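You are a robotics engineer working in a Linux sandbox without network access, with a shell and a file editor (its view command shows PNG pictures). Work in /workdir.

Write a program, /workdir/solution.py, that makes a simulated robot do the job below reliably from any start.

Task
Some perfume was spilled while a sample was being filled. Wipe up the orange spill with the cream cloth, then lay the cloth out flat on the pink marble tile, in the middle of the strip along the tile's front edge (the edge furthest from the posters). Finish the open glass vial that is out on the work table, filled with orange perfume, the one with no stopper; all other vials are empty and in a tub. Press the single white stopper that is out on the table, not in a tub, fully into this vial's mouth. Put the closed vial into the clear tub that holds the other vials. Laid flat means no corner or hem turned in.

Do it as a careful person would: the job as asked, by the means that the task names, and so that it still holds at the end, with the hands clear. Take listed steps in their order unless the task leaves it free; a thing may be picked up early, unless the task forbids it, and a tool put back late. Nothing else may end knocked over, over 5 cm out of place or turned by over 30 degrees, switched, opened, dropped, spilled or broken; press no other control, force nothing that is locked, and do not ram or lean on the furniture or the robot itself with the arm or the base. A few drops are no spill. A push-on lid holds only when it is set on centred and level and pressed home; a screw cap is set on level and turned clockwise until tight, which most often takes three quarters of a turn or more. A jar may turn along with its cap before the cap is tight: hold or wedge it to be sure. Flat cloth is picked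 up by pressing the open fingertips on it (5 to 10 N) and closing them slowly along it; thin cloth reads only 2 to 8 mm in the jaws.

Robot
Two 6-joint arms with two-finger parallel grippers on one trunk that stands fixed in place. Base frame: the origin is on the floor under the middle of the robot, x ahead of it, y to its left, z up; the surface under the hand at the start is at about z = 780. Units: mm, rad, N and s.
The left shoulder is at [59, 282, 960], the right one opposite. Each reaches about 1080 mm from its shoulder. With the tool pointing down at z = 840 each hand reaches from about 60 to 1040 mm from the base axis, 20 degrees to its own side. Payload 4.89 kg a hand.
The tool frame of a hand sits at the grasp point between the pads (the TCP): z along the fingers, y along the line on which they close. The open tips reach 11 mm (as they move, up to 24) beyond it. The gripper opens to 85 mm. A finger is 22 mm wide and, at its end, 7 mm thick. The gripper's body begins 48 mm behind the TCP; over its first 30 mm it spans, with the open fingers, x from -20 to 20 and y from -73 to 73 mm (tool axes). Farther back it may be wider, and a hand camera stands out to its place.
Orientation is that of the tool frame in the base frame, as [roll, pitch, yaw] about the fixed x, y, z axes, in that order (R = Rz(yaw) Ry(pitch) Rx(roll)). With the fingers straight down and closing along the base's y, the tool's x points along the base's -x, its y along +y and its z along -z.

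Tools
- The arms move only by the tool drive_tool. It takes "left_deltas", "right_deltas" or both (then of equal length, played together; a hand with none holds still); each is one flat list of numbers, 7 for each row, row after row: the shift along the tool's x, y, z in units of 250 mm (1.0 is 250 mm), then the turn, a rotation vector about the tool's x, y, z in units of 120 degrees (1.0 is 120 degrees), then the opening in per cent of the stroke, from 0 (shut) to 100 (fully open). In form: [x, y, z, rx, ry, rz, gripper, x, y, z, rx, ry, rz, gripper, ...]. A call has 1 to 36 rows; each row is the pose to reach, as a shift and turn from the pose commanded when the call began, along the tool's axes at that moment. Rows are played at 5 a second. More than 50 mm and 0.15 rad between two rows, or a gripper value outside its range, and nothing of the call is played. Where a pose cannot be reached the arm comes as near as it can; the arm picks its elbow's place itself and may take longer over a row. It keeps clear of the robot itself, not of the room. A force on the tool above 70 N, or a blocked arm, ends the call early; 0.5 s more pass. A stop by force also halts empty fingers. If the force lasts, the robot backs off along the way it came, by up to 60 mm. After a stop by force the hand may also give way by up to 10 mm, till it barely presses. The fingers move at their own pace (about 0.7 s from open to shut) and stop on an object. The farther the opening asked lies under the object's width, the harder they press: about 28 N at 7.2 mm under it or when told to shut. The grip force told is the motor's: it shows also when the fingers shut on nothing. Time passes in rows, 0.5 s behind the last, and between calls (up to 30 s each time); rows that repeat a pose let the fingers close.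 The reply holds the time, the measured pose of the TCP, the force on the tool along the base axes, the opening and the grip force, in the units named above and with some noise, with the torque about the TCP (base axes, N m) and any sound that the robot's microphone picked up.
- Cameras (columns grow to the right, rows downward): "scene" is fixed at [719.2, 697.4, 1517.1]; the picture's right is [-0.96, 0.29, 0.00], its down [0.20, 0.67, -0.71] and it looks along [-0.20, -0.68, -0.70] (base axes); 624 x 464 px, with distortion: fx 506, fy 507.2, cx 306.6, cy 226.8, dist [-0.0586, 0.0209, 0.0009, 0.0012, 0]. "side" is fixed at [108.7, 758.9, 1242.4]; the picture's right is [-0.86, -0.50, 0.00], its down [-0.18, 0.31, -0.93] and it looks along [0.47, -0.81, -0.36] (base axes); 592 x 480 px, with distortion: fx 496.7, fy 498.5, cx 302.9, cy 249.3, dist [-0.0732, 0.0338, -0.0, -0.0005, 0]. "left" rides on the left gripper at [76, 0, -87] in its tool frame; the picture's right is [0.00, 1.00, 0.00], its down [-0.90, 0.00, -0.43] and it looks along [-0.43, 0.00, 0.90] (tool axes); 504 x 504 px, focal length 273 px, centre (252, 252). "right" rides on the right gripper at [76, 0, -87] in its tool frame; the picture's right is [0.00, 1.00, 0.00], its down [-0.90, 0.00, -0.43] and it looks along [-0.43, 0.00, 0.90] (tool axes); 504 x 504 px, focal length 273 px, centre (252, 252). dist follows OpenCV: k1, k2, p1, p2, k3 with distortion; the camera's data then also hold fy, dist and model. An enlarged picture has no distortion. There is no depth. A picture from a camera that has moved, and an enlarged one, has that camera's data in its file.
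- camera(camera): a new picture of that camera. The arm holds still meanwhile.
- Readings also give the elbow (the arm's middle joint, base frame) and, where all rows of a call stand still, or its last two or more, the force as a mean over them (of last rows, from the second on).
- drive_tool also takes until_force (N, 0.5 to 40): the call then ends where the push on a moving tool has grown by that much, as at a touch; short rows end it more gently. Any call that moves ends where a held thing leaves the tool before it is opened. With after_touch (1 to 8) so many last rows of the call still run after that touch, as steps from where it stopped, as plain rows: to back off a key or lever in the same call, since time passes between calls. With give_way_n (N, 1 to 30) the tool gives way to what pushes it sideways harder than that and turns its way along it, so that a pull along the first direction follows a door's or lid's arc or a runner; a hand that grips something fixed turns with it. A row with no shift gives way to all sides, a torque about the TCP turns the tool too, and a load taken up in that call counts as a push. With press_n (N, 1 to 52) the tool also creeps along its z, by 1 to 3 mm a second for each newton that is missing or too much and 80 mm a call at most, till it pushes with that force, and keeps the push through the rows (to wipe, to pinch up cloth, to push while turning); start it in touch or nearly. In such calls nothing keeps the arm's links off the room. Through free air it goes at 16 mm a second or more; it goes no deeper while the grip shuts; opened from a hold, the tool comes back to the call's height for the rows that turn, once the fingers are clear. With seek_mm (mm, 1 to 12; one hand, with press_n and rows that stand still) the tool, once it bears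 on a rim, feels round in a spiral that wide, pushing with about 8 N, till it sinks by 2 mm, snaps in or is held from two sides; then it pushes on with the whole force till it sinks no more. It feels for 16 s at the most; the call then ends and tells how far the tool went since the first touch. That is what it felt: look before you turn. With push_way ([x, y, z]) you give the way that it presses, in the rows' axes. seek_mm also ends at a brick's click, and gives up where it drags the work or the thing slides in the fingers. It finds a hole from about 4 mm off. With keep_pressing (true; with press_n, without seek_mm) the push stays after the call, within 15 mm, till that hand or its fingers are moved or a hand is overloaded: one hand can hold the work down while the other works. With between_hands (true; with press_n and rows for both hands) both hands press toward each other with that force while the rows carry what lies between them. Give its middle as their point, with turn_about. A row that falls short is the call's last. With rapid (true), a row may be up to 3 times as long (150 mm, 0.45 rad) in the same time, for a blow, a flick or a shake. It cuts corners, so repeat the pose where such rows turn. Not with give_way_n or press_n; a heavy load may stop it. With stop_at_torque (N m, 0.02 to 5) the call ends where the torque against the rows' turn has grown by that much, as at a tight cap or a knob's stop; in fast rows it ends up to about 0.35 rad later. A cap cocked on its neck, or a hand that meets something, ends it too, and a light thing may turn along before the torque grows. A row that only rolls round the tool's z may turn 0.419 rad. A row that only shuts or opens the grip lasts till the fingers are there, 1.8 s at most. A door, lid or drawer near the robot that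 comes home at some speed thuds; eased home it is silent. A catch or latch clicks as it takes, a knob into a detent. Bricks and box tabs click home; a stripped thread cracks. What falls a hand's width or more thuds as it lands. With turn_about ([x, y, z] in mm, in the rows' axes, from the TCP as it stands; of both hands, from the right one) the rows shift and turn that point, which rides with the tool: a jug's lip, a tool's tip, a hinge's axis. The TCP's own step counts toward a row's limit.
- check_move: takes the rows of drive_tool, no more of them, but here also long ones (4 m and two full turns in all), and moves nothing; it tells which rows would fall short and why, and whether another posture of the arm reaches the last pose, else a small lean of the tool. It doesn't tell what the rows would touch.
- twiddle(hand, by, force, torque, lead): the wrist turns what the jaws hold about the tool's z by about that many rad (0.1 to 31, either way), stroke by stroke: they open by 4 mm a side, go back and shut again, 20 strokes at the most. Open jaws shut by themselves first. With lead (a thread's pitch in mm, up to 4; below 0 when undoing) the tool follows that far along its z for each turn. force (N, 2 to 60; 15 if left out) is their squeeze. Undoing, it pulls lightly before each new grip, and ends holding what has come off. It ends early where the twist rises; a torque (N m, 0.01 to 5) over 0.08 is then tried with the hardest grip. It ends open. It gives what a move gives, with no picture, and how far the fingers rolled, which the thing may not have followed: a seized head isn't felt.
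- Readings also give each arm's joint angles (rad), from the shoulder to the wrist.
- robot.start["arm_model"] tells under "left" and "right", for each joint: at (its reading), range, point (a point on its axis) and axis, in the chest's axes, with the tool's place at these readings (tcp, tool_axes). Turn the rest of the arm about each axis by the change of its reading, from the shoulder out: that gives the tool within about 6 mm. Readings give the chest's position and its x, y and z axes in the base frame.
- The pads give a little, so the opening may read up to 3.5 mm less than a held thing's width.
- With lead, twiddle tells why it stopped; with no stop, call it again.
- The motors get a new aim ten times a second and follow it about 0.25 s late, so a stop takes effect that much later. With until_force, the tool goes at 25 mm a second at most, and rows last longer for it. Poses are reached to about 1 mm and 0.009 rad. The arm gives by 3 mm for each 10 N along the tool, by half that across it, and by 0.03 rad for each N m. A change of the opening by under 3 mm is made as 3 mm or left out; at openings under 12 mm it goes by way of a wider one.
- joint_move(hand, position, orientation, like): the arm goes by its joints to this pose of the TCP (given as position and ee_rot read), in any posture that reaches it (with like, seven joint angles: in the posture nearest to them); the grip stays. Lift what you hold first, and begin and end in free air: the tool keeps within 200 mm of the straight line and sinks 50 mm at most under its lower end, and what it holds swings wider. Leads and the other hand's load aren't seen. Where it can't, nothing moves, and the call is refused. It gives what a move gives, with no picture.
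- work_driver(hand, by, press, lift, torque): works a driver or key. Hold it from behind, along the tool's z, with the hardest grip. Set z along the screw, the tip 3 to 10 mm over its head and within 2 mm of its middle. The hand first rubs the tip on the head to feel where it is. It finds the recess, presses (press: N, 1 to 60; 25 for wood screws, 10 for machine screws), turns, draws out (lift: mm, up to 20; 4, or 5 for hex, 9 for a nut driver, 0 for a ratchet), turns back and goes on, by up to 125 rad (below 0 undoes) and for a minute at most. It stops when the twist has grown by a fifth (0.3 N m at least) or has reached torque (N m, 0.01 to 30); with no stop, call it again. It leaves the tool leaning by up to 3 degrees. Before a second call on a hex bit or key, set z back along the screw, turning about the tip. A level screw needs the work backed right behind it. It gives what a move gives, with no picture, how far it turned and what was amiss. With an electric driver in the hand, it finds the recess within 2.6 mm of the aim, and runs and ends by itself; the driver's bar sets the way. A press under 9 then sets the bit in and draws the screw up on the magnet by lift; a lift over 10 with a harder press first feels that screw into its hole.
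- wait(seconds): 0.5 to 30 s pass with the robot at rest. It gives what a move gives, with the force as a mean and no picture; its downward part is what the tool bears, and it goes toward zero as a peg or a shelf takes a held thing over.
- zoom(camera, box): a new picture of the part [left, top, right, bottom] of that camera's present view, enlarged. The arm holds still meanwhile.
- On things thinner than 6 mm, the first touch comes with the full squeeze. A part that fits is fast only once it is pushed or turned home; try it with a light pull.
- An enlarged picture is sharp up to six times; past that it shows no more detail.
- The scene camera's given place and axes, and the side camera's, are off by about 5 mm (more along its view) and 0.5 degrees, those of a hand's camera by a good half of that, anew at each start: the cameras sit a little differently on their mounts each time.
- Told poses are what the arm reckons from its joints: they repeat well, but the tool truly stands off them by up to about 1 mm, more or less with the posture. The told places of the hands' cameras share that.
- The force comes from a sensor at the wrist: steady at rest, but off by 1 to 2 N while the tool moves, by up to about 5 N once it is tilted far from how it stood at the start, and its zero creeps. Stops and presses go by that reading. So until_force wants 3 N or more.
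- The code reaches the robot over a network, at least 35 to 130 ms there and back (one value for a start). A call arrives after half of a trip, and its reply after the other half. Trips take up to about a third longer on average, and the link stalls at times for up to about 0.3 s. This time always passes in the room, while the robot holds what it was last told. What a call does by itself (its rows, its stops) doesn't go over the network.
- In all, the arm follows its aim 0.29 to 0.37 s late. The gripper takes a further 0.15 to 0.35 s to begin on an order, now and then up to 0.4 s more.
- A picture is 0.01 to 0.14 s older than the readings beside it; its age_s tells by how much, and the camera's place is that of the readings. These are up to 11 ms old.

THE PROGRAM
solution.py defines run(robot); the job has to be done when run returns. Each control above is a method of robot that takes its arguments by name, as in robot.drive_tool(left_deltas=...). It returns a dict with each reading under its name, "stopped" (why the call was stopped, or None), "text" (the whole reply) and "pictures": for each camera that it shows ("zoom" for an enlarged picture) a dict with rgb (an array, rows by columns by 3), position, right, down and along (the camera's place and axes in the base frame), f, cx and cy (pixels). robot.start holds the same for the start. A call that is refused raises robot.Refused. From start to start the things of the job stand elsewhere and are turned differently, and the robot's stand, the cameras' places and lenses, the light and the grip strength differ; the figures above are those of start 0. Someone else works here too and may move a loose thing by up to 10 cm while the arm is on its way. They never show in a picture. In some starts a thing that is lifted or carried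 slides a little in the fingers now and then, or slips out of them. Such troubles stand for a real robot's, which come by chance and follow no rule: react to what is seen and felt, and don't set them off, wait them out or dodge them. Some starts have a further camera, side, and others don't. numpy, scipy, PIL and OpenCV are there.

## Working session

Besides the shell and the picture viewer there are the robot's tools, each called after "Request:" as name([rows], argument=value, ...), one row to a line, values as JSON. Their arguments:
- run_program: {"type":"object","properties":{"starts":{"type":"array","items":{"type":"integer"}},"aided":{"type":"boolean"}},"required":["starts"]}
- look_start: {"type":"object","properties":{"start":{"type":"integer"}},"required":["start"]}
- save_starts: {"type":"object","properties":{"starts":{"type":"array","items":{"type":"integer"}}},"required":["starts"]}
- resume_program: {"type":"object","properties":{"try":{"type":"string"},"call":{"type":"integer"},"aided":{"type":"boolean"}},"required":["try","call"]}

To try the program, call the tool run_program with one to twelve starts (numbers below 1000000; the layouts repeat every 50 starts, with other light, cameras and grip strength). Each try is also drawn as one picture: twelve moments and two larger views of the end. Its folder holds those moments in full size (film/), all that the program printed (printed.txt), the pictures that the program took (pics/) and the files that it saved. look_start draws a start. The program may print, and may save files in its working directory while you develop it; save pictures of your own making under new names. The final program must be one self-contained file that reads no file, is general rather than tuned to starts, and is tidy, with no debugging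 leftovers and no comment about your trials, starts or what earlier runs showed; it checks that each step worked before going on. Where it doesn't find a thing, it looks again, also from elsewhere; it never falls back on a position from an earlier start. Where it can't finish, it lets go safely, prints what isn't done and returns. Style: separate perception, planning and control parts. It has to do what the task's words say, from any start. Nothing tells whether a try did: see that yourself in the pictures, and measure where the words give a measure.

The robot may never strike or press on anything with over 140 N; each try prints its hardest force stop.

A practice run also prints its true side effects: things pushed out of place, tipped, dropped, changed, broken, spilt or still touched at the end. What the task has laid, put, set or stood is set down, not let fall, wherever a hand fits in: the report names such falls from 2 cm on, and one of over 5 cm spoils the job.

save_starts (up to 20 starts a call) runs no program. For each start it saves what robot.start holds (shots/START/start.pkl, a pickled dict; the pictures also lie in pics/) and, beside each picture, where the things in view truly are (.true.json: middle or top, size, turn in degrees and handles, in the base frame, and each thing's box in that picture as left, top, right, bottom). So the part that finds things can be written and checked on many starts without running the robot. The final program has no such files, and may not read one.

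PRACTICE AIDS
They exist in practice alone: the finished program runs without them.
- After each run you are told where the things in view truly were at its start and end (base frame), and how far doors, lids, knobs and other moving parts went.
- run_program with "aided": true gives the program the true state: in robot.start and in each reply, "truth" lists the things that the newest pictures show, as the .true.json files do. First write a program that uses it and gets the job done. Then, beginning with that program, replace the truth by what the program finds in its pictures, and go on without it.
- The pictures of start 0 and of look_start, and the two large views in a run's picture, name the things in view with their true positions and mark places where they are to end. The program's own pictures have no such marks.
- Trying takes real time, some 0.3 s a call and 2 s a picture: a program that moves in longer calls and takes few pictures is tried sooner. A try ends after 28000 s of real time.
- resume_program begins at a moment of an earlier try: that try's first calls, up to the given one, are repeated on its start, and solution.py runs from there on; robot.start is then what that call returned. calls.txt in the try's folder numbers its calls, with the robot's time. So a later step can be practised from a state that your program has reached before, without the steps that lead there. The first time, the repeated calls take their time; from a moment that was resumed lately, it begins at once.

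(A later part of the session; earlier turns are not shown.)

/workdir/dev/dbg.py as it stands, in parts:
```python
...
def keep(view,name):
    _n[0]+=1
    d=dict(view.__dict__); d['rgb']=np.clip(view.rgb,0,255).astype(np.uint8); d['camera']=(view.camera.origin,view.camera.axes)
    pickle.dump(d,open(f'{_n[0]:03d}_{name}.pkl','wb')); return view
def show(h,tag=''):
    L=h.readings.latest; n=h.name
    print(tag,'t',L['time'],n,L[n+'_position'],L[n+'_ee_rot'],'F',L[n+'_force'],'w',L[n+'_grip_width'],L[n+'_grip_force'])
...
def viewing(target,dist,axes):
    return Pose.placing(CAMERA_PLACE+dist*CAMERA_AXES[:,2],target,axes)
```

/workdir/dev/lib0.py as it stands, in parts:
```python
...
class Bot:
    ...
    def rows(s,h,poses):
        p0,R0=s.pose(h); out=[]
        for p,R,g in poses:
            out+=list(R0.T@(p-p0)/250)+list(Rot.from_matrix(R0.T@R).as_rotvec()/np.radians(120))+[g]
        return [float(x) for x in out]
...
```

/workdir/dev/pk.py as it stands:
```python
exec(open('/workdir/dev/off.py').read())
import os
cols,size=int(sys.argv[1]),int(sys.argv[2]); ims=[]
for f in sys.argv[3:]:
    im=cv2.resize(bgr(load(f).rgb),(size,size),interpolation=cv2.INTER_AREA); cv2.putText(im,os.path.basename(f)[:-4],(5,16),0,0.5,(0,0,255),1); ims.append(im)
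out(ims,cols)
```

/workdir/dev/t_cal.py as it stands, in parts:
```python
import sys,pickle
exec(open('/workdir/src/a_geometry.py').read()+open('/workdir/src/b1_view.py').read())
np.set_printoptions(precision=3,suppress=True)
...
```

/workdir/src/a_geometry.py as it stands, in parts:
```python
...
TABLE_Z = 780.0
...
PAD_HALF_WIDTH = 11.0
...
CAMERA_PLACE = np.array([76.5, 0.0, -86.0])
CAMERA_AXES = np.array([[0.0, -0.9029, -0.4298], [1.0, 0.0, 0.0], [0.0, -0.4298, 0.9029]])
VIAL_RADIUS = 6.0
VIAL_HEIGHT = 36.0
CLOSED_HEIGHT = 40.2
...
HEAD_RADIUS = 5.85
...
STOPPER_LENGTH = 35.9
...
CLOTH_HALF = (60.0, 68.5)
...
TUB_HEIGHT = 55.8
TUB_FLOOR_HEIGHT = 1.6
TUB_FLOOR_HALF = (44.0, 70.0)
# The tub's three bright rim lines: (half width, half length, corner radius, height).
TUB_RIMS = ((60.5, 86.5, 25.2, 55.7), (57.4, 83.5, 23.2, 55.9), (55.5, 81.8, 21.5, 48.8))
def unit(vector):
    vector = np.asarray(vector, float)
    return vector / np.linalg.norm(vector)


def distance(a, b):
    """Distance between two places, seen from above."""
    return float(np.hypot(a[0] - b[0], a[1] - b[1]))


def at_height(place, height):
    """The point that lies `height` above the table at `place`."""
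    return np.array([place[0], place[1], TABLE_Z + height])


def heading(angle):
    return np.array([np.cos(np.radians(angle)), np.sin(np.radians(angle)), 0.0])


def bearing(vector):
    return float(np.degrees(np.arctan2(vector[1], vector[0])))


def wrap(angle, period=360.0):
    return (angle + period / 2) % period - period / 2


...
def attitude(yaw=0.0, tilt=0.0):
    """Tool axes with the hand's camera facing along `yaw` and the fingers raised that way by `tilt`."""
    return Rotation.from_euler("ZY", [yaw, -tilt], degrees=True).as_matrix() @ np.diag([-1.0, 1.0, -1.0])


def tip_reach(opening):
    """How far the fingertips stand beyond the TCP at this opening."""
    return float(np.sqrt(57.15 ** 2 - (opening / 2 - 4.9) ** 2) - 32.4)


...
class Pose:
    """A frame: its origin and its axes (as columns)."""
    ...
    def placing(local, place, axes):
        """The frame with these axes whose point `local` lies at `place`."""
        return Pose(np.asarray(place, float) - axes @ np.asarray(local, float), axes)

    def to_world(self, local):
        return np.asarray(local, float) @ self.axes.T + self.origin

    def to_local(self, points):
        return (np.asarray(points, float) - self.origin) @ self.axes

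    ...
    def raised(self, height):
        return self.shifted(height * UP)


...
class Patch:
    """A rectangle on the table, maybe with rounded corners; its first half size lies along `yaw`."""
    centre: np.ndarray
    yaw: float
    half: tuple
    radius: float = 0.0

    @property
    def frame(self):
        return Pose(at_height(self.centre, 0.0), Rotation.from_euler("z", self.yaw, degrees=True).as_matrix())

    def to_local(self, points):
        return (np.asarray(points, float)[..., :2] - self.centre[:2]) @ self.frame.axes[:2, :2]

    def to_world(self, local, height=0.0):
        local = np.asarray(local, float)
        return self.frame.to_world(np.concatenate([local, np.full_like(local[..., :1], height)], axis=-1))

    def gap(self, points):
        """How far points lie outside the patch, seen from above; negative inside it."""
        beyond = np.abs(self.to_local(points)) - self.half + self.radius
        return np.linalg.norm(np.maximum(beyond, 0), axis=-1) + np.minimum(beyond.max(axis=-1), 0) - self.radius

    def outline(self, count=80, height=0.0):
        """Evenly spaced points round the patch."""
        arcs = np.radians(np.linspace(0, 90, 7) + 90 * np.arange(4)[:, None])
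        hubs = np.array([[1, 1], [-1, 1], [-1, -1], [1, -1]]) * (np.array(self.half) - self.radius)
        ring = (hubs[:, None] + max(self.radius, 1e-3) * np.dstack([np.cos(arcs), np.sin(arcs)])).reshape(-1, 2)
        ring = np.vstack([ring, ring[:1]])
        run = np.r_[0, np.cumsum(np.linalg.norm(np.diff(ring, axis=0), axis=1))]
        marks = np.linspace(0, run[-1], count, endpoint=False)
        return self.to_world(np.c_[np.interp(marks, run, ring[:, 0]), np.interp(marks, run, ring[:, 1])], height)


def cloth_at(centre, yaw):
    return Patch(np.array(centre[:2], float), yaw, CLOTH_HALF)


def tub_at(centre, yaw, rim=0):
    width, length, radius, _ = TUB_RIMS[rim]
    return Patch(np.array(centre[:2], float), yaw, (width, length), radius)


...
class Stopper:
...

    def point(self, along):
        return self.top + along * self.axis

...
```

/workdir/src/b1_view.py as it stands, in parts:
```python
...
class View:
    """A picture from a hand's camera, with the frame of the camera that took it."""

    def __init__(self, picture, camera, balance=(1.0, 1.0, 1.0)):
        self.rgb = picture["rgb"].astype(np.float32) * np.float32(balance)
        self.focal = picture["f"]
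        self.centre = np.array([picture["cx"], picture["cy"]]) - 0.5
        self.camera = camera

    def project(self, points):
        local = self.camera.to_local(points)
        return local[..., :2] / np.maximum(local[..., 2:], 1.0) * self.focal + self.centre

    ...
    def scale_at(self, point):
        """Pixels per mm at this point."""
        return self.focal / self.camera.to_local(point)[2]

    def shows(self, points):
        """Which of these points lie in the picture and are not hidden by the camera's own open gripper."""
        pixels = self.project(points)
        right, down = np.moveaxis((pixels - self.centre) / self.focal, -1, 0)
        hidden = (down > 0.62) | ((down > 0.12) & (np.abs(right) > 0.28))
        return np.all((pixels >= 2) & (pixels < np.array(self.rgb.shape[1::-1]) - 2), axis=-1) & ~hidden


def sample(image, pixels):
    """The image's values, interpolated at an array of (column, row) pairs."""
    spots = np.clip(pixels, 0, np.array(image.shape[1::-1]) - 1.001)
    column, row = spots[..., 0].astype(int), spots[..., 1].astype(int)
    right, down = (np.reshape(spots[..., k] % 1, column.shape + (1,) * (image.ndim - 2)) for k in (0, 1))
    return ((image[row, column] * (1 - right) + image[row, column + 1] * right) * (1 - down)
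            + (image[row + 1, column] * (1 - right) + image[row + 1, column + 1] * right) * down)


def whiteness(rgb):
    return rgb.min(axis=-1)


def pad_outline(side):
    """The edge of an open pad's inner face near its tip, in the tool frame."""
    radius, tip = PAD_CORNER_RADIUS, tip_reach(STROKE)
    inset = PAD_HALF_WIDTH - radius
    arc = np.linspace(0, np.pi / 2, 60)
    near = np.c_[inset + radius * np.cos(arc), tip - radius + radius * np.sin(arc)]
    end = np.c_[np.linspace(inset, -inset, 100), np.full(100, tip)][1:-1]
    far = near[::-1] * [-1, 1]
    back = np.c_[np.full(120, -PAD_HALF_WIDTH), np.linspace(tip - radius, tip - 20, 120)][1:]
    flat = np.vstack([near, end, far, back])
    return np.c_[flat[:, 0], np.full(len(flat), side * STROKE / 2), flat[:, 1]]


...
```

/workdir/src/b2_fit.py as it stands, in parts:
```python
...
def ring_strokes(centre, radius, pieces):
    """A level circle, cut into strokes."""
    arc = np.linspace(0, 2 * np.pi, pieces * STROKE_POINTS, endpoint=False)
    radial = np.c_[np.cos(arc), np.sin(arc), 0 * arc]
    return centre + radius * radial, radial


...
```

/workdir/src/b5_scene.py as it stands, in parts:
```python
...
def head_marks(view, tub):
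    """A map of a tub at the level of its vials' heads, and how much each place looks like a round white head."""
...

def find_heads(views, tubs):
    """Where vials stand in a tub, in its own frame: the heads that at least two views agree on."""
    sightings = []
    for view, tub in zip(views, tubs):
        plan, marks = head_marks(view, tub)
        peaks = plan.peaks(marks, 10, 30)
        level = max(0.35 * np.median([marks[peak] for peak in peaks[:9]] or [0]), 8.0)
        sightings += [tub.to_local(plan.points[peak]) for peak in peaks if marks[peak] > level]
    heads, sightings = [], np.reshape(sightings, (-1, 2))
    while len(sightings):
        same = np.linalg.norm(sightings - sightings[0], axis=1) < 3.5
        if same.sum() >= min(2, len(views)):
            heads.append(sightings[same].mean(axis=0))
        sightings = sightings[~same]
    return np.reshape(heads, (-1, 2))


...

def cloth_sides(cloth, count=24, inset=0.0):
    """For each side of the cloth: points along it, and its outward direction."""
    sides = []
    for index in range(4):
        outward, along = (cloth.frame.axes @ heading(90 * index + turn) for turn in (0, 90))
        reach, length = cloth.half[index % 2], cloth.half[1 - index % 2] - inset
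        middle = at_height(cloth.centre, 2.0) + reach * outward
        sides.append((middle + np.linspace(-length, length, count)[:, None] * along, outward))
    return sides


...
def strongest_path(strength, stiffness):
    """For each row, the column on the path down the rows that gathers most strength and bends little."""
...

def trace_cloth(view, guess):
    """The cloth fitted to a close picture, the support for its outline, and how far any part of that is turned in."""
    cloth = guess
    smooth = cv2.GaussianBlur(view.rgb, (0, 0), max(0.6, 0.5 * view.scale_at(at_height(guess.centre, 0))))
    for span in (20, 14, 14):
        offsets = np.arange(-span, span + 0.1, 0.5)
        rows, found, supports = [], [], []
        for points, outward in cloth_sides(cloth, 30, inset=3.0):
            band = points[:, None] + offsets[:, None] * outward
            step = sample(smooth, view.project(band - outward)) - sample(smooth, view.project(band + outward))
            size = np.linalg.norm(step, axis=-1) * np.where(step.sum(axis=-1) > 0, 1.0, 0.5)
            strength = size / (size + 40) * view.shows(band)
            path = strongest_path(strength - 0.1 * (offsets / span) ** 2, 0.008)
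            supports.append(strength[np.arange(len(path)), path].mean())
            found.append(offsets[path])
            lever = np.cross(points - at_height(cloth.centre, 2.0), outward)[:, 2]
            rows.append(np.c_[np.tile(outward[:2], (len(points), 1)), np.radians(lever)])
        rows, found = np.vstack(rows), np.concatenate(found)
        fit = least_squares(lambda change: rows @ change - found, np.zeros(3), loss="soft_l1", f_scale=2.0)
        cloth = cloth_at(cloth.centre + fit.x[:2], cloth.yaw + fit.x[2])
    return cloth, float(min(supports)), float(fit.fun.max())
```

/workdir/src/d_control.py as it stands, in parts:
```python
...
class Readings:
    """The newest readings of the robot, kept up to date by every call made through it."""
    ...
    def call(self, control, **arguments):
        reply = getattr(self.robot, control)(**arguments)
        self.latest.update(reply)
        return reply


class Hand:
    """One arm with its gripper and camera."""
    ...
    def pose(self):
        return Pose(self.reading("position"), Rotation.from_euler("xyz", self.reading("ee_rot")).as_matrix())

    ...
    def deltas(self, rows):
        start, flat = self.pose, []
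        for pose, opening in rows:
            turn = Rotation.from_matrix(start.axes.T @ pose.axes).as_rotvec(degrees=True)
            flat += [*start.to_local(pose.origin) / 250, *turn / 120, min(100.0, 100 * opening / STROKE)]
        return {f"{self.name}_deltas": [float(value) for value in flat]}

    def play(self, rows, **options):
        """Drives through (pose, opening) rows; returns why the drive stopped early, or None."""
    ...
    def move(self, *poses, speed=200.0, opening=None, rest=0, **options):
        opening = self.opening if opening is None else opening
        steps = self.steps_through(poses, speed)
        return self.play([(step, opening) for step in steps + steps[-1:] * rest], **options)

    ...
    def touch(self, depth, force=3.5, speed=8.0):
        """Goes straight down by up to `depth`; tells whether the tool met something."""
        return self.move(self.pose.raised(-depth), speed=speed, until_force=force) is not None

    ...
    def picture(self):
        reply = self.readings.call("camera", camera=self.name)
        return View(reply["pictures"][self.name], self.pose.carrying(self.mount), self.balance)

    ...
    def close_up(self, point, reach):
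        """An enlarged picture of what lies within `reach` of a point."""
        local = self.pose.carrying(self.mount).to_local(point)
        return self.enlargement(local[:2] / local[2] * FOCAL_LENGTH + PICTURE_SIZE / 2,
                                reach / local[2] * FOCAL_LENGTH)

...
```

View /workdir/view/m.jpg

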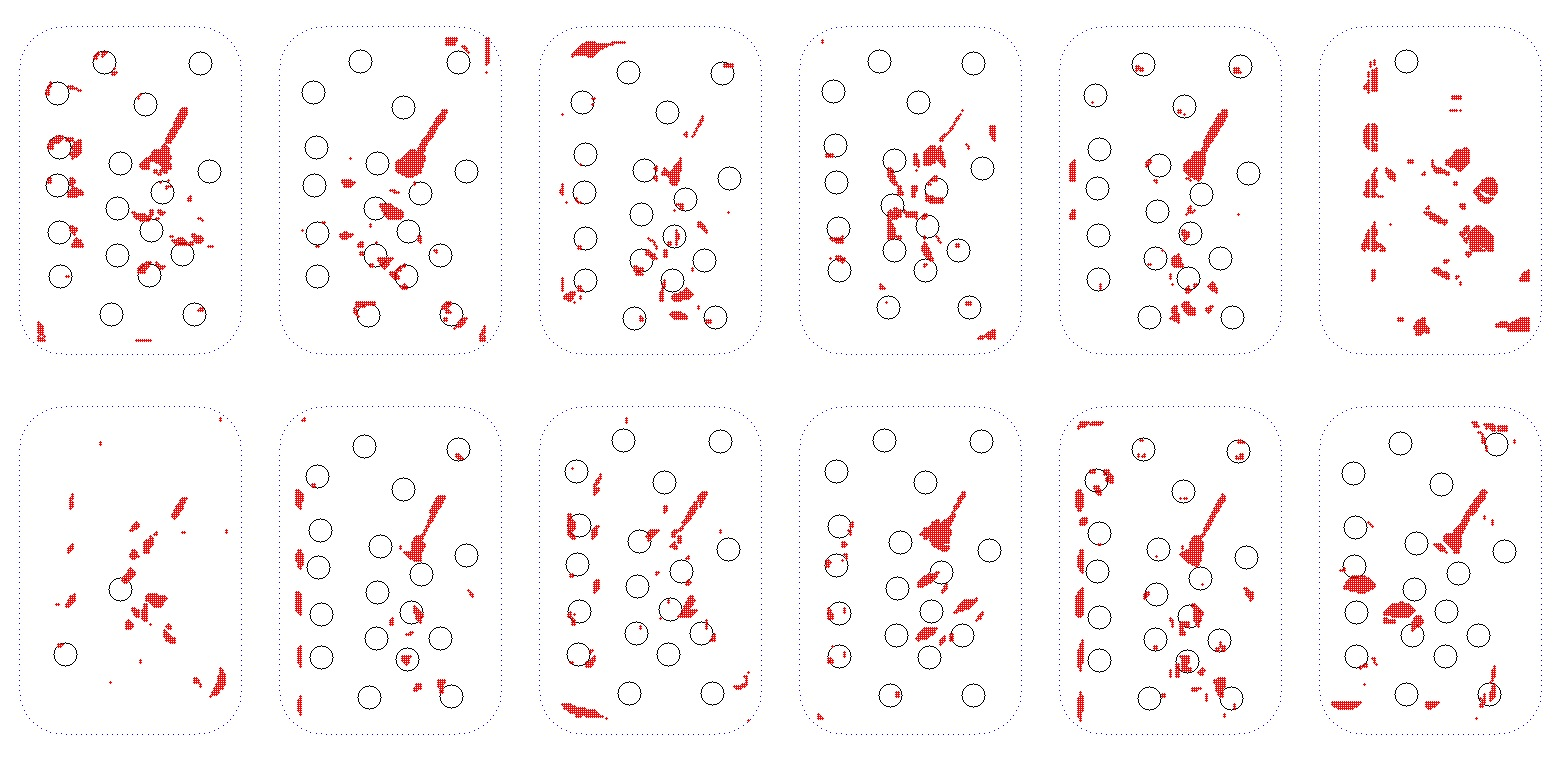

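```bash
cd /workdir && python3 - <<'EOF'
p='src/b1_view.py'; s=open(p).read()
old=s[s.index('    """A picture from a hand'):s.index('    def project')]
new='''    """A picture from a hand's camera, with the frame of that camera and the opening of its gripper."""

    def __init__(self, picture, camera, opening, balance):
        self.rgb = picture["rgb"].astype(np.float32) * np.float32(balance)
        self.focal = picture["f"]
        self.centre = np.array([picture["cx"], picture["cy"]]) - 0.5
        self.camera, self.opening = camera, opening

'''
s=s.replace(old,new)
old=s[s.index('    def shows(self'):s.index('def sample(')]
new='''    def shows(self, points):
        """Which of these points lie in the picture and are not hidden by the camera's own gripper."""
        pixels = self.project(points)
        right, down = np.moveaxis((pixels - self.centre) / self.focal, -1, 0)
        tip = ([PAD_HALF_WIDTH, self.opening / 2, tip_reach(self.opening)] - CAMERA_PLACE) @ CAMERA_AXES
        hidden = (down > 0.62) | ((down > tip[1] / tip[2] - 0.03) & (np.abs(right) > 0.9 * tip[0] / tip[2] - 0.05))
        return np.all((pixels >= 2) & (pixels < np.array(self.rgb.shape[1::-1]) - 2), axis=-1) & ~hidden


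'''
s=s.replace(old,new)
s=s.replace('''def pad_outline(side):''','''def grey_balance(view):
    """Gains for red, green and blue that make the commonest colour in a picture's upper half grey."""
    pixels = view.rgb[:len(view.rgb) // 2].reshape(-1, 3) + 1
    return np.clip(np.median(pixels[:, 1:2] / pixels, axis=0), 0.88, 1.12)


def pad_outline(side):''')
open(p,'w').write(s)

p='src/b2_fit.py'; s=open(p).read()
s+='''def is_capped(view, place):
    """Whether a white head covers the mouth of the vial at this place, as seen from above."""
    middle = np.vstack([ring_strokes(at_height(place, CLOSED_HEIGHT), radius, 3)[0] for radius in (1.0, 2.0, 3.0)])
    border = np.vstack([ring_strokes(at_height(place, height), 5.1, 3)[0] for height in (VIAL_HEIGHT, CLOSED_HEIGHT)])
    inner, outer = (sample(whiteness(view.rgb), view.project(points)) for points in (middle, border))
    return np.percentile(inner, 25) / np.percentile(outer, 75)


'''
open(p,'w').write(s)

p='src/b5_scene.py'; s=open(p).read()
old=s[s.index('def find_heads'):s.index('def cloth_sides')]
new='''def spot_heads(view, tub):
    """Where this view shows round white heads in a tub, in the tub's frame."""
    plan, marks = head_marks(view, tub)
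    peaks = plan.peaks(marks, 10, 30)
    level = max(0.35 * np.median([marks[peak] for peak in peaks[:9]] or [0]), 8.0)
    return np.reshape([tub.to_local(plan.points[peak]) for peak in peaks if marks[peak] > level], (-1, 2))


def find_heads(views, tub):
    """Where vials stand in a tub, in its frame: the heads that at least two views agree on."""
    heads, sightings = [], np.vstack([spot_heads(view, tub) for view in views])
    while len(sightings):
        same = np.linalg.norm(sightings - sightings[0], axis=1) < 3.5
        if same.sum() >= 2:
            heads.append(sightings[same].mean(axis=0))
        sightings = sightings[~same]
    return np.reshape(heads, (-1, 2))


def find_litter(views, tub):
    """Points of a tub's floor, in its frame, at which every view shows something white."""
    floor = np.moveaxis(np.mgrid[-50:50:0.5, -76:76:0.5], 0, -1)
    points = tub.to_world(floor, TUB_FLOOR_HEIGHT + 2.5)
    disc = cv2.getStructuringElement(cv2.MORPH_ELLIPSE, (33, 33))
    relief = []
    for view in views:
        white = cv2.GaussianBlur(np.float32(sample(whiteness(view.rgb), view.project(points))), (0, 0), 1.0)
        relief.append(cv2.dilate(cv2.morphologyEx(white, cv2.MORPH_TOPHAT, disc), np.ones((4, 4))))
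    return floor[::2, ::2][np.min(relief, axis=0)[::2, ::2] > 22]


'''
s=s.replace(old,new)
old=s[s.index('def trace_cloth'):]
new='''def trace_side(view, smooth, points, outward, span):
    """For each point along a side of the cloth: how far out its edge lies, and how strong that edge is."""
    offsets = np.arange(-span, span + 0.1, 0.5)
    band = points[:, None] + offsets[:, None] * outward
    step = sample(smooth, view.project(band - outward)) - sample(smooth, view.project(band + outward))
    size = np.linalg.norm(step, axis=-1) * np.where(step.sum(axis=-1) > 0, 1.0, 0.5)
    strength = size / (size + 40) * view.shows(band)
    path = strongest_path(strength - 0.1 * (offsets / span) ** 2, 0.008)
    return offsets[path], strength[np.arange(len(path)), path]


def trace_cloth(view, guess):
    """The cloth fitted to a close picture, the support for its weakest side, and how far any part is turned in."""
    cloth = guess
    smooth = cv2.GaussianBlur(view.rgb, (0, 0), max(0.6, 0.5 * view.scale_at(at_height(guess.centre, 0))))
    for span in (20, 14, 14):
        levers, offsets, supports = [], [], []
        for points, outward in cloth_sides(cloth, 30, inset=3.0):
            points = points[view.shows(points + 5 * outward) & view.shows(points - 5 * outward)]
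            if len(points) >= 6:
                offset, strength = trace_side(view, smooth, points, outward, span)
                turn = np.radians(np.cross(points - at_height(cloth.centre, 0), outward)[:, 2])
                levers.append(np.c_[np.tile(outward[:2], (len(points), 1)), turn])
                offsets.append(offset)
                supports.append(strength.mean())
        if len(supports) < 2:
            return guess, 0.0, 0.0
        levers, offsets = np.vstack(levers), np.concatenate(offsets)
        fit = least_squares(lambda change: np.r_[levers @ change - offsets, 0.1 * change], np.zeros(3),
                            loss="soft_l1", f_scale=2.0)
        cloth = cloth_at(cloth.centre + fit.x[:2], cloth.yaw + fit.x[2])
    return cloth, float(min(supports)), float(fit.fun[:-3].max())


'''
s=s.replace(old,new); open(p,'w').write(s)

p='src/a_geometry.py'; s=open(p).read()
s=s.replace("TUB_FLOOR_HALF = (44.0, 70.0)\n","")
s=s.replace('''    radius: float = 0.0

    @property
    def frame''','''    radius: float = 0.0
    height: float = 0.0

    @property
    def frame''')
s=s.replace('''"""A rectangle on the table, maybe with rounded corners; its first half size lies along `yaw`."""''','''"""A rectangle on the table, maybe with rounded corners and a height; its first half size lies along `yaw`."""''')
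s=s.replace('''    def outline(self''','''    def gap_in_space(self, points):
        aside, above = self.gap(points), np.asarray(points)[..., 2] - TABLE_Z - self.height
        return np.hypot(np.maximum(aside, 0), np.maximum(above, 0)) + np.minimum(np.maximum(aside, above), 0)

    def outline(self''')
s=s.replace('''    return Patch(np.array(centre[:2], float), yaw, CLOTH_HALF)
''','''    return Patch(np.array(centre[:2], float), yaw, CLOTH_HALF, height=8.0)


def vial_at(place):
    return Patch(np.array(place[:2], float), 0.0, (VIAL_RADIUS,) * 2, VIAL_RADIUS, CLOSED_HEIGHT + 2)
''')
s=s.replace("yaw, (width, length), radius)","yaw, (width, length), radius, TUB_HEIGHT)")
s=s.replace('''    def point(self, along):''','''    @property
    def patch(self):
        """The room that the stopper takes up when it lies."""
        return Patch(self.point(STOPPER_LENGTH / 2)[:2], bearing(self.axis), (STOPPER_LENGTH / 2, HEAD_RADIUS),
                     height=2 * HEAD_RADIUS)

    def point(self, along):''')
open(p,'w').write(s)
EOF
sed -i 's/v.camera=Pose(\*d\[.camera.\]); return v/v.camera=Pose(*d["camera"]); v.opening=d.get("opening",85.2); return v/' dev/off.py
cat > dev/e9.py <<'EOF'
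def run(robot):
    rd=Readings(robot); L,R=Hand(rd,'left'),Hand(rd,'right')
    for P in ([600,200,900],[1000,250,830],[1300,250,830],[150,0,830]):
        r=robot.check_move(**L.deltas([(Pose(np.array(P,float),attitude(0,0)),85)]))
        print({k:v for k,v in r.items() if not k.startswith(('left_','right_','chest'))})
    r=robot.check_move(**L.deltas([(Pose(np.array([600,200,900.]),attitude(0,0)),85),(Pose(np.array([600,200,900.]),attitude(170,0)),85),(Pose(np.array([600,200,900.]),attitude(-120,0)),85)])); print(r['text'])
    L.move(Pose(np.array([380,540,1080.]),attitude()))
    c=np.array([754,65.]); yaw=75
    def pull(c,goal,turn,lead,opening,speed):
        way=unit(np.r_[goal-c,0]) if distance(goal,c)>1 else heading(180)
        hy=wrap(bearing(way),180)+(-turn/2 if lead==0 else 0)
        tip=np.array([0,0,tip_reach(opening)]); start=Pose.placing(tip,at_height(c+lead*way[:2],0),attitude(hy,0))
        R.move(start.raised(60),start.raised(12),opening=opening,rest=1); print(R.touch(16,speed=15)); show(R)
        rot=Rotation.from_euler('z',turn,degrees=True).as_matrix()
        rd.call('drive_tool',**R.deltas([(R.pose,opening)]*3),press_n=8)
        p=R.pose; n=int(max(distance(goal,c)/10,abs(turn)/speed,1)); rows=[]
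        for k in np.arange(1,n+1)/n:
            rot=Rotation.from_euler('z',turn*k,degrees=True).as_matrix(); cc=np.r_[c+k*(goal-c),0]
            rows.append((Pose(cc+rot@(p.origin-np.r_[c,0]),rot@p.axes),opening))
        print(R.play(rows+rows[-1:],press_n=8)); show(R)
        R.move(R.pose.raised(40),speed=60)
        R.move(viewing(at_height(goal,0),280,attitude(0,-15)),opening=85.2,rest=1)
        v=keep(R.close_up(at_height(goal,0),120),'cloth')
        print([t for t in rd.latest['truth'] if t['name']=='cleaning cloth'])
        return v
    g=np.array([630,50.])
    v=pull(c,g,0,40,60,3); cl,q,d=trace_cloth(v,cloth_at(g,yaw)); print(cl,q,d)
    v=pull(cl.centre,cl.centre,-cl.yaw,0,80,3); cl,q,d=trace_cloth(v,cloth_at(cl.centre,0)); print(cl,q,d)
    g2=np.array([425,50.])
    v=pull(cl.centre,g2,0,38,60,3); cl,q,d=trace_cloth(v,cloth_at(g2,0)); print(cl,q,d)
    v=pull(cl.centre,g,-cl.yaw,38,60,3); cl,q,d=trace_cloth(v,cloth_at(g,0)); print(cl,q,d)
    R.move(viewing(at_height(g2,0),280,attitude(0,-15)),rest=1); keep(R.close_up(at_height(g2+[50,0],0),160),'spill')
EOF
sed -i 's/self.pose.carrying(self.mount), self.balance)/self.pose.carrying(self.mount), self.width, self.balance)/' src/d_control.py; bash dev/build.sh dev/e9.py
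```

```text
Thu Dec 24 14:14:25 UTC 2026
```

Request:
run_program(starts=[0], aided=true)

```text
start 0: the program ran to its end; ended at 61 s after 36 calls; force stops 0; side effects: none; picture: runs/012_start0/film.png
truly, at the start (base frame, mm): cleaning cloth middle [754.0, 65.0, 784.0], its own corners [[701.0, 141.0, 785.0], [673.0, 24.0, 783.0], [806.0, -10.0, 784.0], [833.0, 104.0, 786.0]], 98% lying open; pink tile front edge top [630.0, 50.0, 780.0], turned -90.0 degrees; glass vial middle [573.0, 324.0, 798.0], turned 55.0 degrees; vial tub top [793.0, 249.0, 782.0], turned 62.0 degrees; vial stopper middle [510.0, -49.0, 783.0], turned 54.0 degrees; vial stopper middle [744.0, -170.0, 794.0], turned -130.0 degrees; vial stopper middle [745.0, -164.0, 785.0], turned -127.0 degrees; vial stopper middle [744.0, -166.0, 789.0], turned -145.0 degrees; vial stopper middle [750.0, -162.0, 788.0], turned -173.0 degrees; vial stopper middle [763.0, -162.0, 788.0], turned -118.0 degrees; vial stopper middle [755.0, -154.0, 794.0], turned -103.0 degrees; vial stopper middle [765.0, -189.0, 798.0], turned -152.0 degrees; vial stopper middle [745.0, -175.0, 788.0], turned -4.0 degrees; vial stopper middle [752.0, -170.0, 791.0], turned -58.0 degrees; vial stopper middle [775.0, -152.0, 797.0], turned 11.0 degrees; cotton bud middle [775.0, -179.0, 802.0], turned -138.0 degrees
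truly, at the end (base frame, mm): cleaning cloth middle [631.0, 54.0, 782.0], its own corners [[694.0, 124.0, 785.0], [572.0, 123.0, 783.0], [570.0, -14.0, 783.0], [690.0, -13.0, 787.0]], 100% lying open; pink tile front edge top [630.0, 50.0, 780.0], turned -90.0 degrees; glass vial middle [573.0, 324.0, 798.0], turned 55.0 degrees; vial tub top [793.0, 249.0, 782.0], turned 62.0 degrees; vial stopper middle [510.0, -49.0, 783.0], turned 54.0 degrees; vial stopper middle [739.0, 238.0, 804.0], turned -143.0 degrees; glass vial middle [739.0, 238.0, 800.0], turned -143.0 degrees; vial stopper middle [757.0, 228.0, 804.0], turned -32.0 degrees; vial stopper middle [733.0, 269.0, 804.0], turned 106.0 degrees; glass vial middle [757.0, 228.0, 800.0], turned -32.0 degrees; glass vial middle [733.0, 269.0, 800.0], turned 106.0 degrees; vial stopper middle [745.0, -164.0, 785.0], turned -127.0 degrees; vial stopper middle [744.0, -170.0, 794.0], turned -130.0 degrees; vial stopper middle [778.0, 216.0, 804.0], turned 116.0 degrees; vial stopper middle [750.0, -162.0, 788.0], turned -173.0 degrees; vial stopper middle [761.0, 258.0, 804.0], turned -106.0 degrees
0.5 0.4
None
 t 12.6 right [592.1, 44.9, 800.8] [3.14, 0.009, -3.025] F [1.9, 1.5, 7.6] w 60.7 2.0
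[{'name': 'cleaning cloth', 'centre': [631.0, 50.0, 783.0], 'corners': [[710.0, 90.0, 787.0], [578.0, 127.0, 785.0], [550.0, 9.0, 783.0], [682.0, -25.0, 784.0]], 'top_z': 788.0, 'own_corners': [[578.0, 127.0, 785.0], [550.0, 9.0, 783.0], [682.0, -25.0, 784.0], [710.0, 90.0, 787.0]], 'lies_open': 1.0}]
Patch(centre=array([628.81,  45.88]), yaw=np.float64(75.2557017783899), half=(60.0, 68.5), radius=0.0, height=8.0) 0.7440076399898152 0.9379049515539567
True
 t 20.8 right [629.2, 47.2, 795.6] [3.138, -0.001, -2.483] F [-1.0, 1.0, 0.9] w 79.9 0.1
None
 t 28.0 right [630.1, 46.0, 794.3] [3.135, -0.001, 2.489] F [0.0, 1.7, 7.7] w 81.1 3.2
[{'name': 'cleaning cloth', 'centre': [632.0, 45.0, 783.0], 'corners': [[693.0, -20.0, 787.0], [693.0, 117.0, 785.0], [571.0, 112.0, 783.0], [573.0, -25.0, 784.0]], 'top_z': 787.0, 'own_corners': [[693.0, 117.0, 785.0], [571.0, 112.0, 783.0], [573.0, -25.0, 784.0], [693.0, -20.0, 787.0]], 'lies_open': 1.0}]
Patch(centre=array([630.32,  41.06]), yaw=np.float64(0.8952618472830007), half=(60.0, 68.5), radius=0.0, height=8.0) 0.7226971160637822 0.49666186727906714
True
 t 35.4 right [593.2, 43.0, 801.4] [3.138, 0.0, 3.098] F [-0.6, 1.5, 0.8] w 60.0 0.6
None
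 t 41.7 right [389.1, 52.3, 800.5] [3.136, 0.005, 3.1] F [1.6, 1.3, 7.5] w 60.7 2.1
[{'name': 'cleaning cloth', 'centre': [428.0, 54.0, 783.0], 'corners': [[489.0, -11.0, 787.0], [489.0, 126.0, 785.0], [367.0, 122.0, 783.0], [368.0, -16.0, 783.0]], 'top_z': 787.0, 'own_corners': [[489.0, 126.0, 785.0], [367.0, 122.0, 783.0], [368.0, -16.0, 783.0], [489.0, -11.0, 787.0]], 'lies_open': 1.0}]
Patch(centre=array([425.81,  50.3 ]), yaw=np.float64(1.2089114366842262), half=(60.0, 68.5), radius=0.0, height=8.0) 0.5290745535908787 0.5314084691503267
True
 t 48.6 right [463.3, 51.0, 801.4] [3.14, -0.003, -3.14] F [-0.6, 0.9, 1.3] w 60.0 0.4
None
 t 54.9 right [667.1, 49.6, 800.5] [3.138, -0.004, 3.117] F [-3.7, -0.1, 9.3] w 60.7 2.0
[{'name': 'cleaning cloth', 'centre': [631.0, 54.0, 782.0], 'corners': [[690.0, -13.0, 787.0], [694.0, 124.0, 785.0], [572.0, 123.0, 783.0], [570.0, -14.0, 783.0]], 'top_z': 787.0, 'own_corners': [[694.0, 124.0, 785.0], [572.0, 123.0, 783.0], [570.0, -14.0, 783.0], [690.0, -13.0, 787.0]], 'lies_open': 1.0}]
Patch(centre=array([629.11,  50.03]), yaw=np.float64(-0.4515239922436992), half=(60.0, 68.5), radius=0.0, height=8.0) 0.6168780985690449 0.5308448277498007
```

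```bash
cd /workdir && head -c 2600 runs/012_start0/printed.txt; python3 dev/pk.py 5 320 runs/012_start0/*.pkl
```

```text
{'stopped': None, 'text': 'every row is in reach', 'every row is in reach': '', 'truth': [{'name': 'cleaning cloth', 'centre': [754.0, 65.0, 784.0], 'corners': [[833.0, 104.0, 786.0], [701.0, 141.0, 785.0], [673.0, 24.0, 783.0], [806.0, -10.0, 784.0]], 'top_z': 789.0, 'own_corners': [[701.0, 141.0, 785.0], [673.0, 24.0, 783.0], [806.0, -10.0, 784.0], [833.0, 104.0, 786.0]], 'lies_open': 0.98}, {'name': 'pink tile front edge', 'top': [630.0, 50.0, 780.0], 'size': [520.0, 140.0], 'yaw': -90.0}, {'name': 'glass vial', 'centre': [573.0, 324.0, 798.0], 'size': [12.0, 12.0, 36.0], 'yaw': 55.0, 'tilt': 0, 'foot_top_z': [780.0, 816.0]}, {'name': 'vial tub', 'top': [793.0, 249.0, 782.0], 'size': [86.0, 138.0], 'yaw': 62.0}, {'name': 'vial stopper', 'centre': [510.0, -49.0, 783.0], 'size': [12.0, 12.0, 36.0], 'yaw': 54.0, 'tilt': 82, 'foot_top_z': [773.0, 793.0]}, {'name': 'vial stopper', 'centre': [744.0, -170.0, 794.0], 'size': [12.0, 12.0, 36.0], 'yaw': -130.0, 'tilt': 113, 'foot_top_z': [779.0, 808.0]}, {'name': 'vial stopper', 'centre': [745.0, -164.0, 785.0], 'size': [12.0, 12.0, 36.0], 'yaw': -127.0, 'tilt': 81, 'foot_top_z': [774.0, 796.0]}, {'name': 'vial stopper', 'centre': [744.0, -166.0, 789.0], 'size': [12.0, 12.0, 36.0], 'yaw': -145.0, 'tilt': 68, 'foot_top_z': [775.0, 803.0]}, {'name': 'vial stopper', 'centre': [750.0, -162.0, 788.0], 'size': [12.0, 12.0, 36.0], 'yaw': -173.0, 'tilt': 93, 'foot_top_z': [779.0, 796.0]}, {'name': 'vial stopper', 'centre': [763.0, -162.0, 788.0], 'size': [12.0, 12.0, 36.0], 'yaw': -118.0, 'tilt': 77, 'foot_top_z': [777.0, 799.0]}, {'name': 'vial stopper', 'centre': [755.0, -154.0, 794.0], 'size': [12.0, 12.0, 36.0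], 'yaw': -103.0, 'tilt': 77, 'foot_top_z': [784.0, 805.0]}, {'name': 'vial stopper', 'centre': [765.0, -189.0, 798.0], 'size': [12.0, 12.0, 36.0], 'yaw': -152.0, 'tilt': 75, 'foot_top_z': [786.0, 810.0]}, {'name': 'vial stopper', 'centre': [745.0, -175.0, 788.0], 'size': [12.0, 12.0, 36.0], 'yaw': -4.0, 'tilt': 92, 'foot_top_z': [779.0, 796.0]}, {'name': 'vial stopper', 'centre': [752.0, -170.0, 791.0], 'size': [12.0, 12.0, 36.0], 'yaw': -58.0, 'tilt': 80, 'foot_top_z': [780.0, 802.0]}, {'name': 'vial stopper', 'centre': [775.0, -152.0, 797.0], 'size': [12.0, 12.0, 36.0], 'yaw': 11.0, 'tilt': 105, 'foot_top_z': [785.0, 809.0]}, {'name': 'cotton bud', 'centre': [775.0, -179.0, 802.0], 'size': [72.0, 4.0, 5.0], 'yaw': -138.0, 'tilt': 108, 'foot_top_z': [795.0, 809.0]}], 'pictures': {}}
{'stopped': None, 'text': 'left hand would fall short: row 1 (row 1: joint 3 at its end (1 is at the shoulder); short by 44.0 m
```

View /workdir/view/m.jpg

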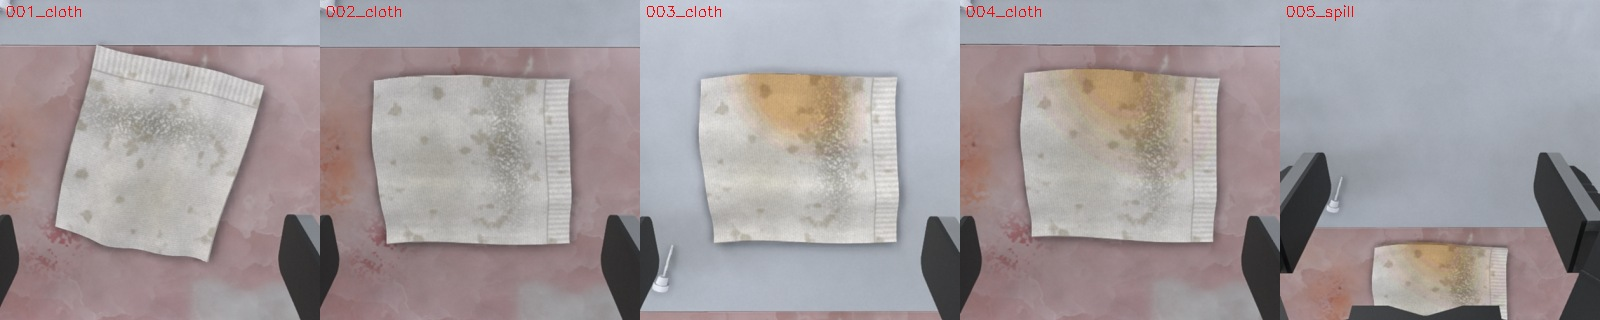

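```bash
cd /workdir; sed -n 2,6p runs/012_start0/printed.txt | sed "s/'truth.*//" | cut -c1-600; cat runs/012_start0/calls.txt | head -20 | cut -c1-150
```

```text
{'stopped': None, 'text': 'left hand would fall short: row 1 (row 1: joint 3 at its end (1 is at the shoulder); short by 44.0 mm and 0.0 rad; no clear posture reaches the last pose from here; it does with the tool turned by [0.0, -0.524, 0.0] rad about the base axes)', 'left hand would fall short': 'row 1 (row 1: joint 3 at its end (1 is at the shoulder); short by 44.0 mm and 0.0 rad; no clear posture reaches the last pose from here; it does with the tool turned by [0.0, -0.524, 0.0] rad about the base axes)', 
{'stopped': None, 'text': 'left hand would fall short: row 1 (row 1: joint 3 at its end (1 is at the shoulder); short by 386.0 mm and 0.0 rad; no clear posture reaches the last pose from here)', 'left hand would fall short': 'row 1 (row 1: joint 3 at its end (1 is at the shoulder); short by 386.0 mm and 0.0 rad; no clear posture reaches the last pose from here)', 
{'stopped': None, 'text': 'every row is in reach', 'every row is in reach': '', 
left hand would fall short: row 2 (row 2: joint 6 at its end (1 is at the shoulder); short by 1.0 mm and 0.052 rad; another posture of the arm reaches the last pose)
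True
1 0.1 s check_move
2 0.2 s check_move
3 0.3 s check_move
4 0.3 s check_move
5 0.5 s check_move
6 2.8 s drive_tool
7 6.1 s drive_tool
8 7.9 s drive_tool
9 9.3 s drive_tool
10 12.6 s drive_tool
11 14.2 s drive_tool
12 15.9 s drive_tool
13 16.1 s zoom
14 18.7 s drive_tool
15 20.8 s drive_tool
16 22.1 s drive_tool
17 28.0 s drive_tool
18 29.4 s drive_tool
19 31.5 s drive_tool
20 31.6 s zoom
```

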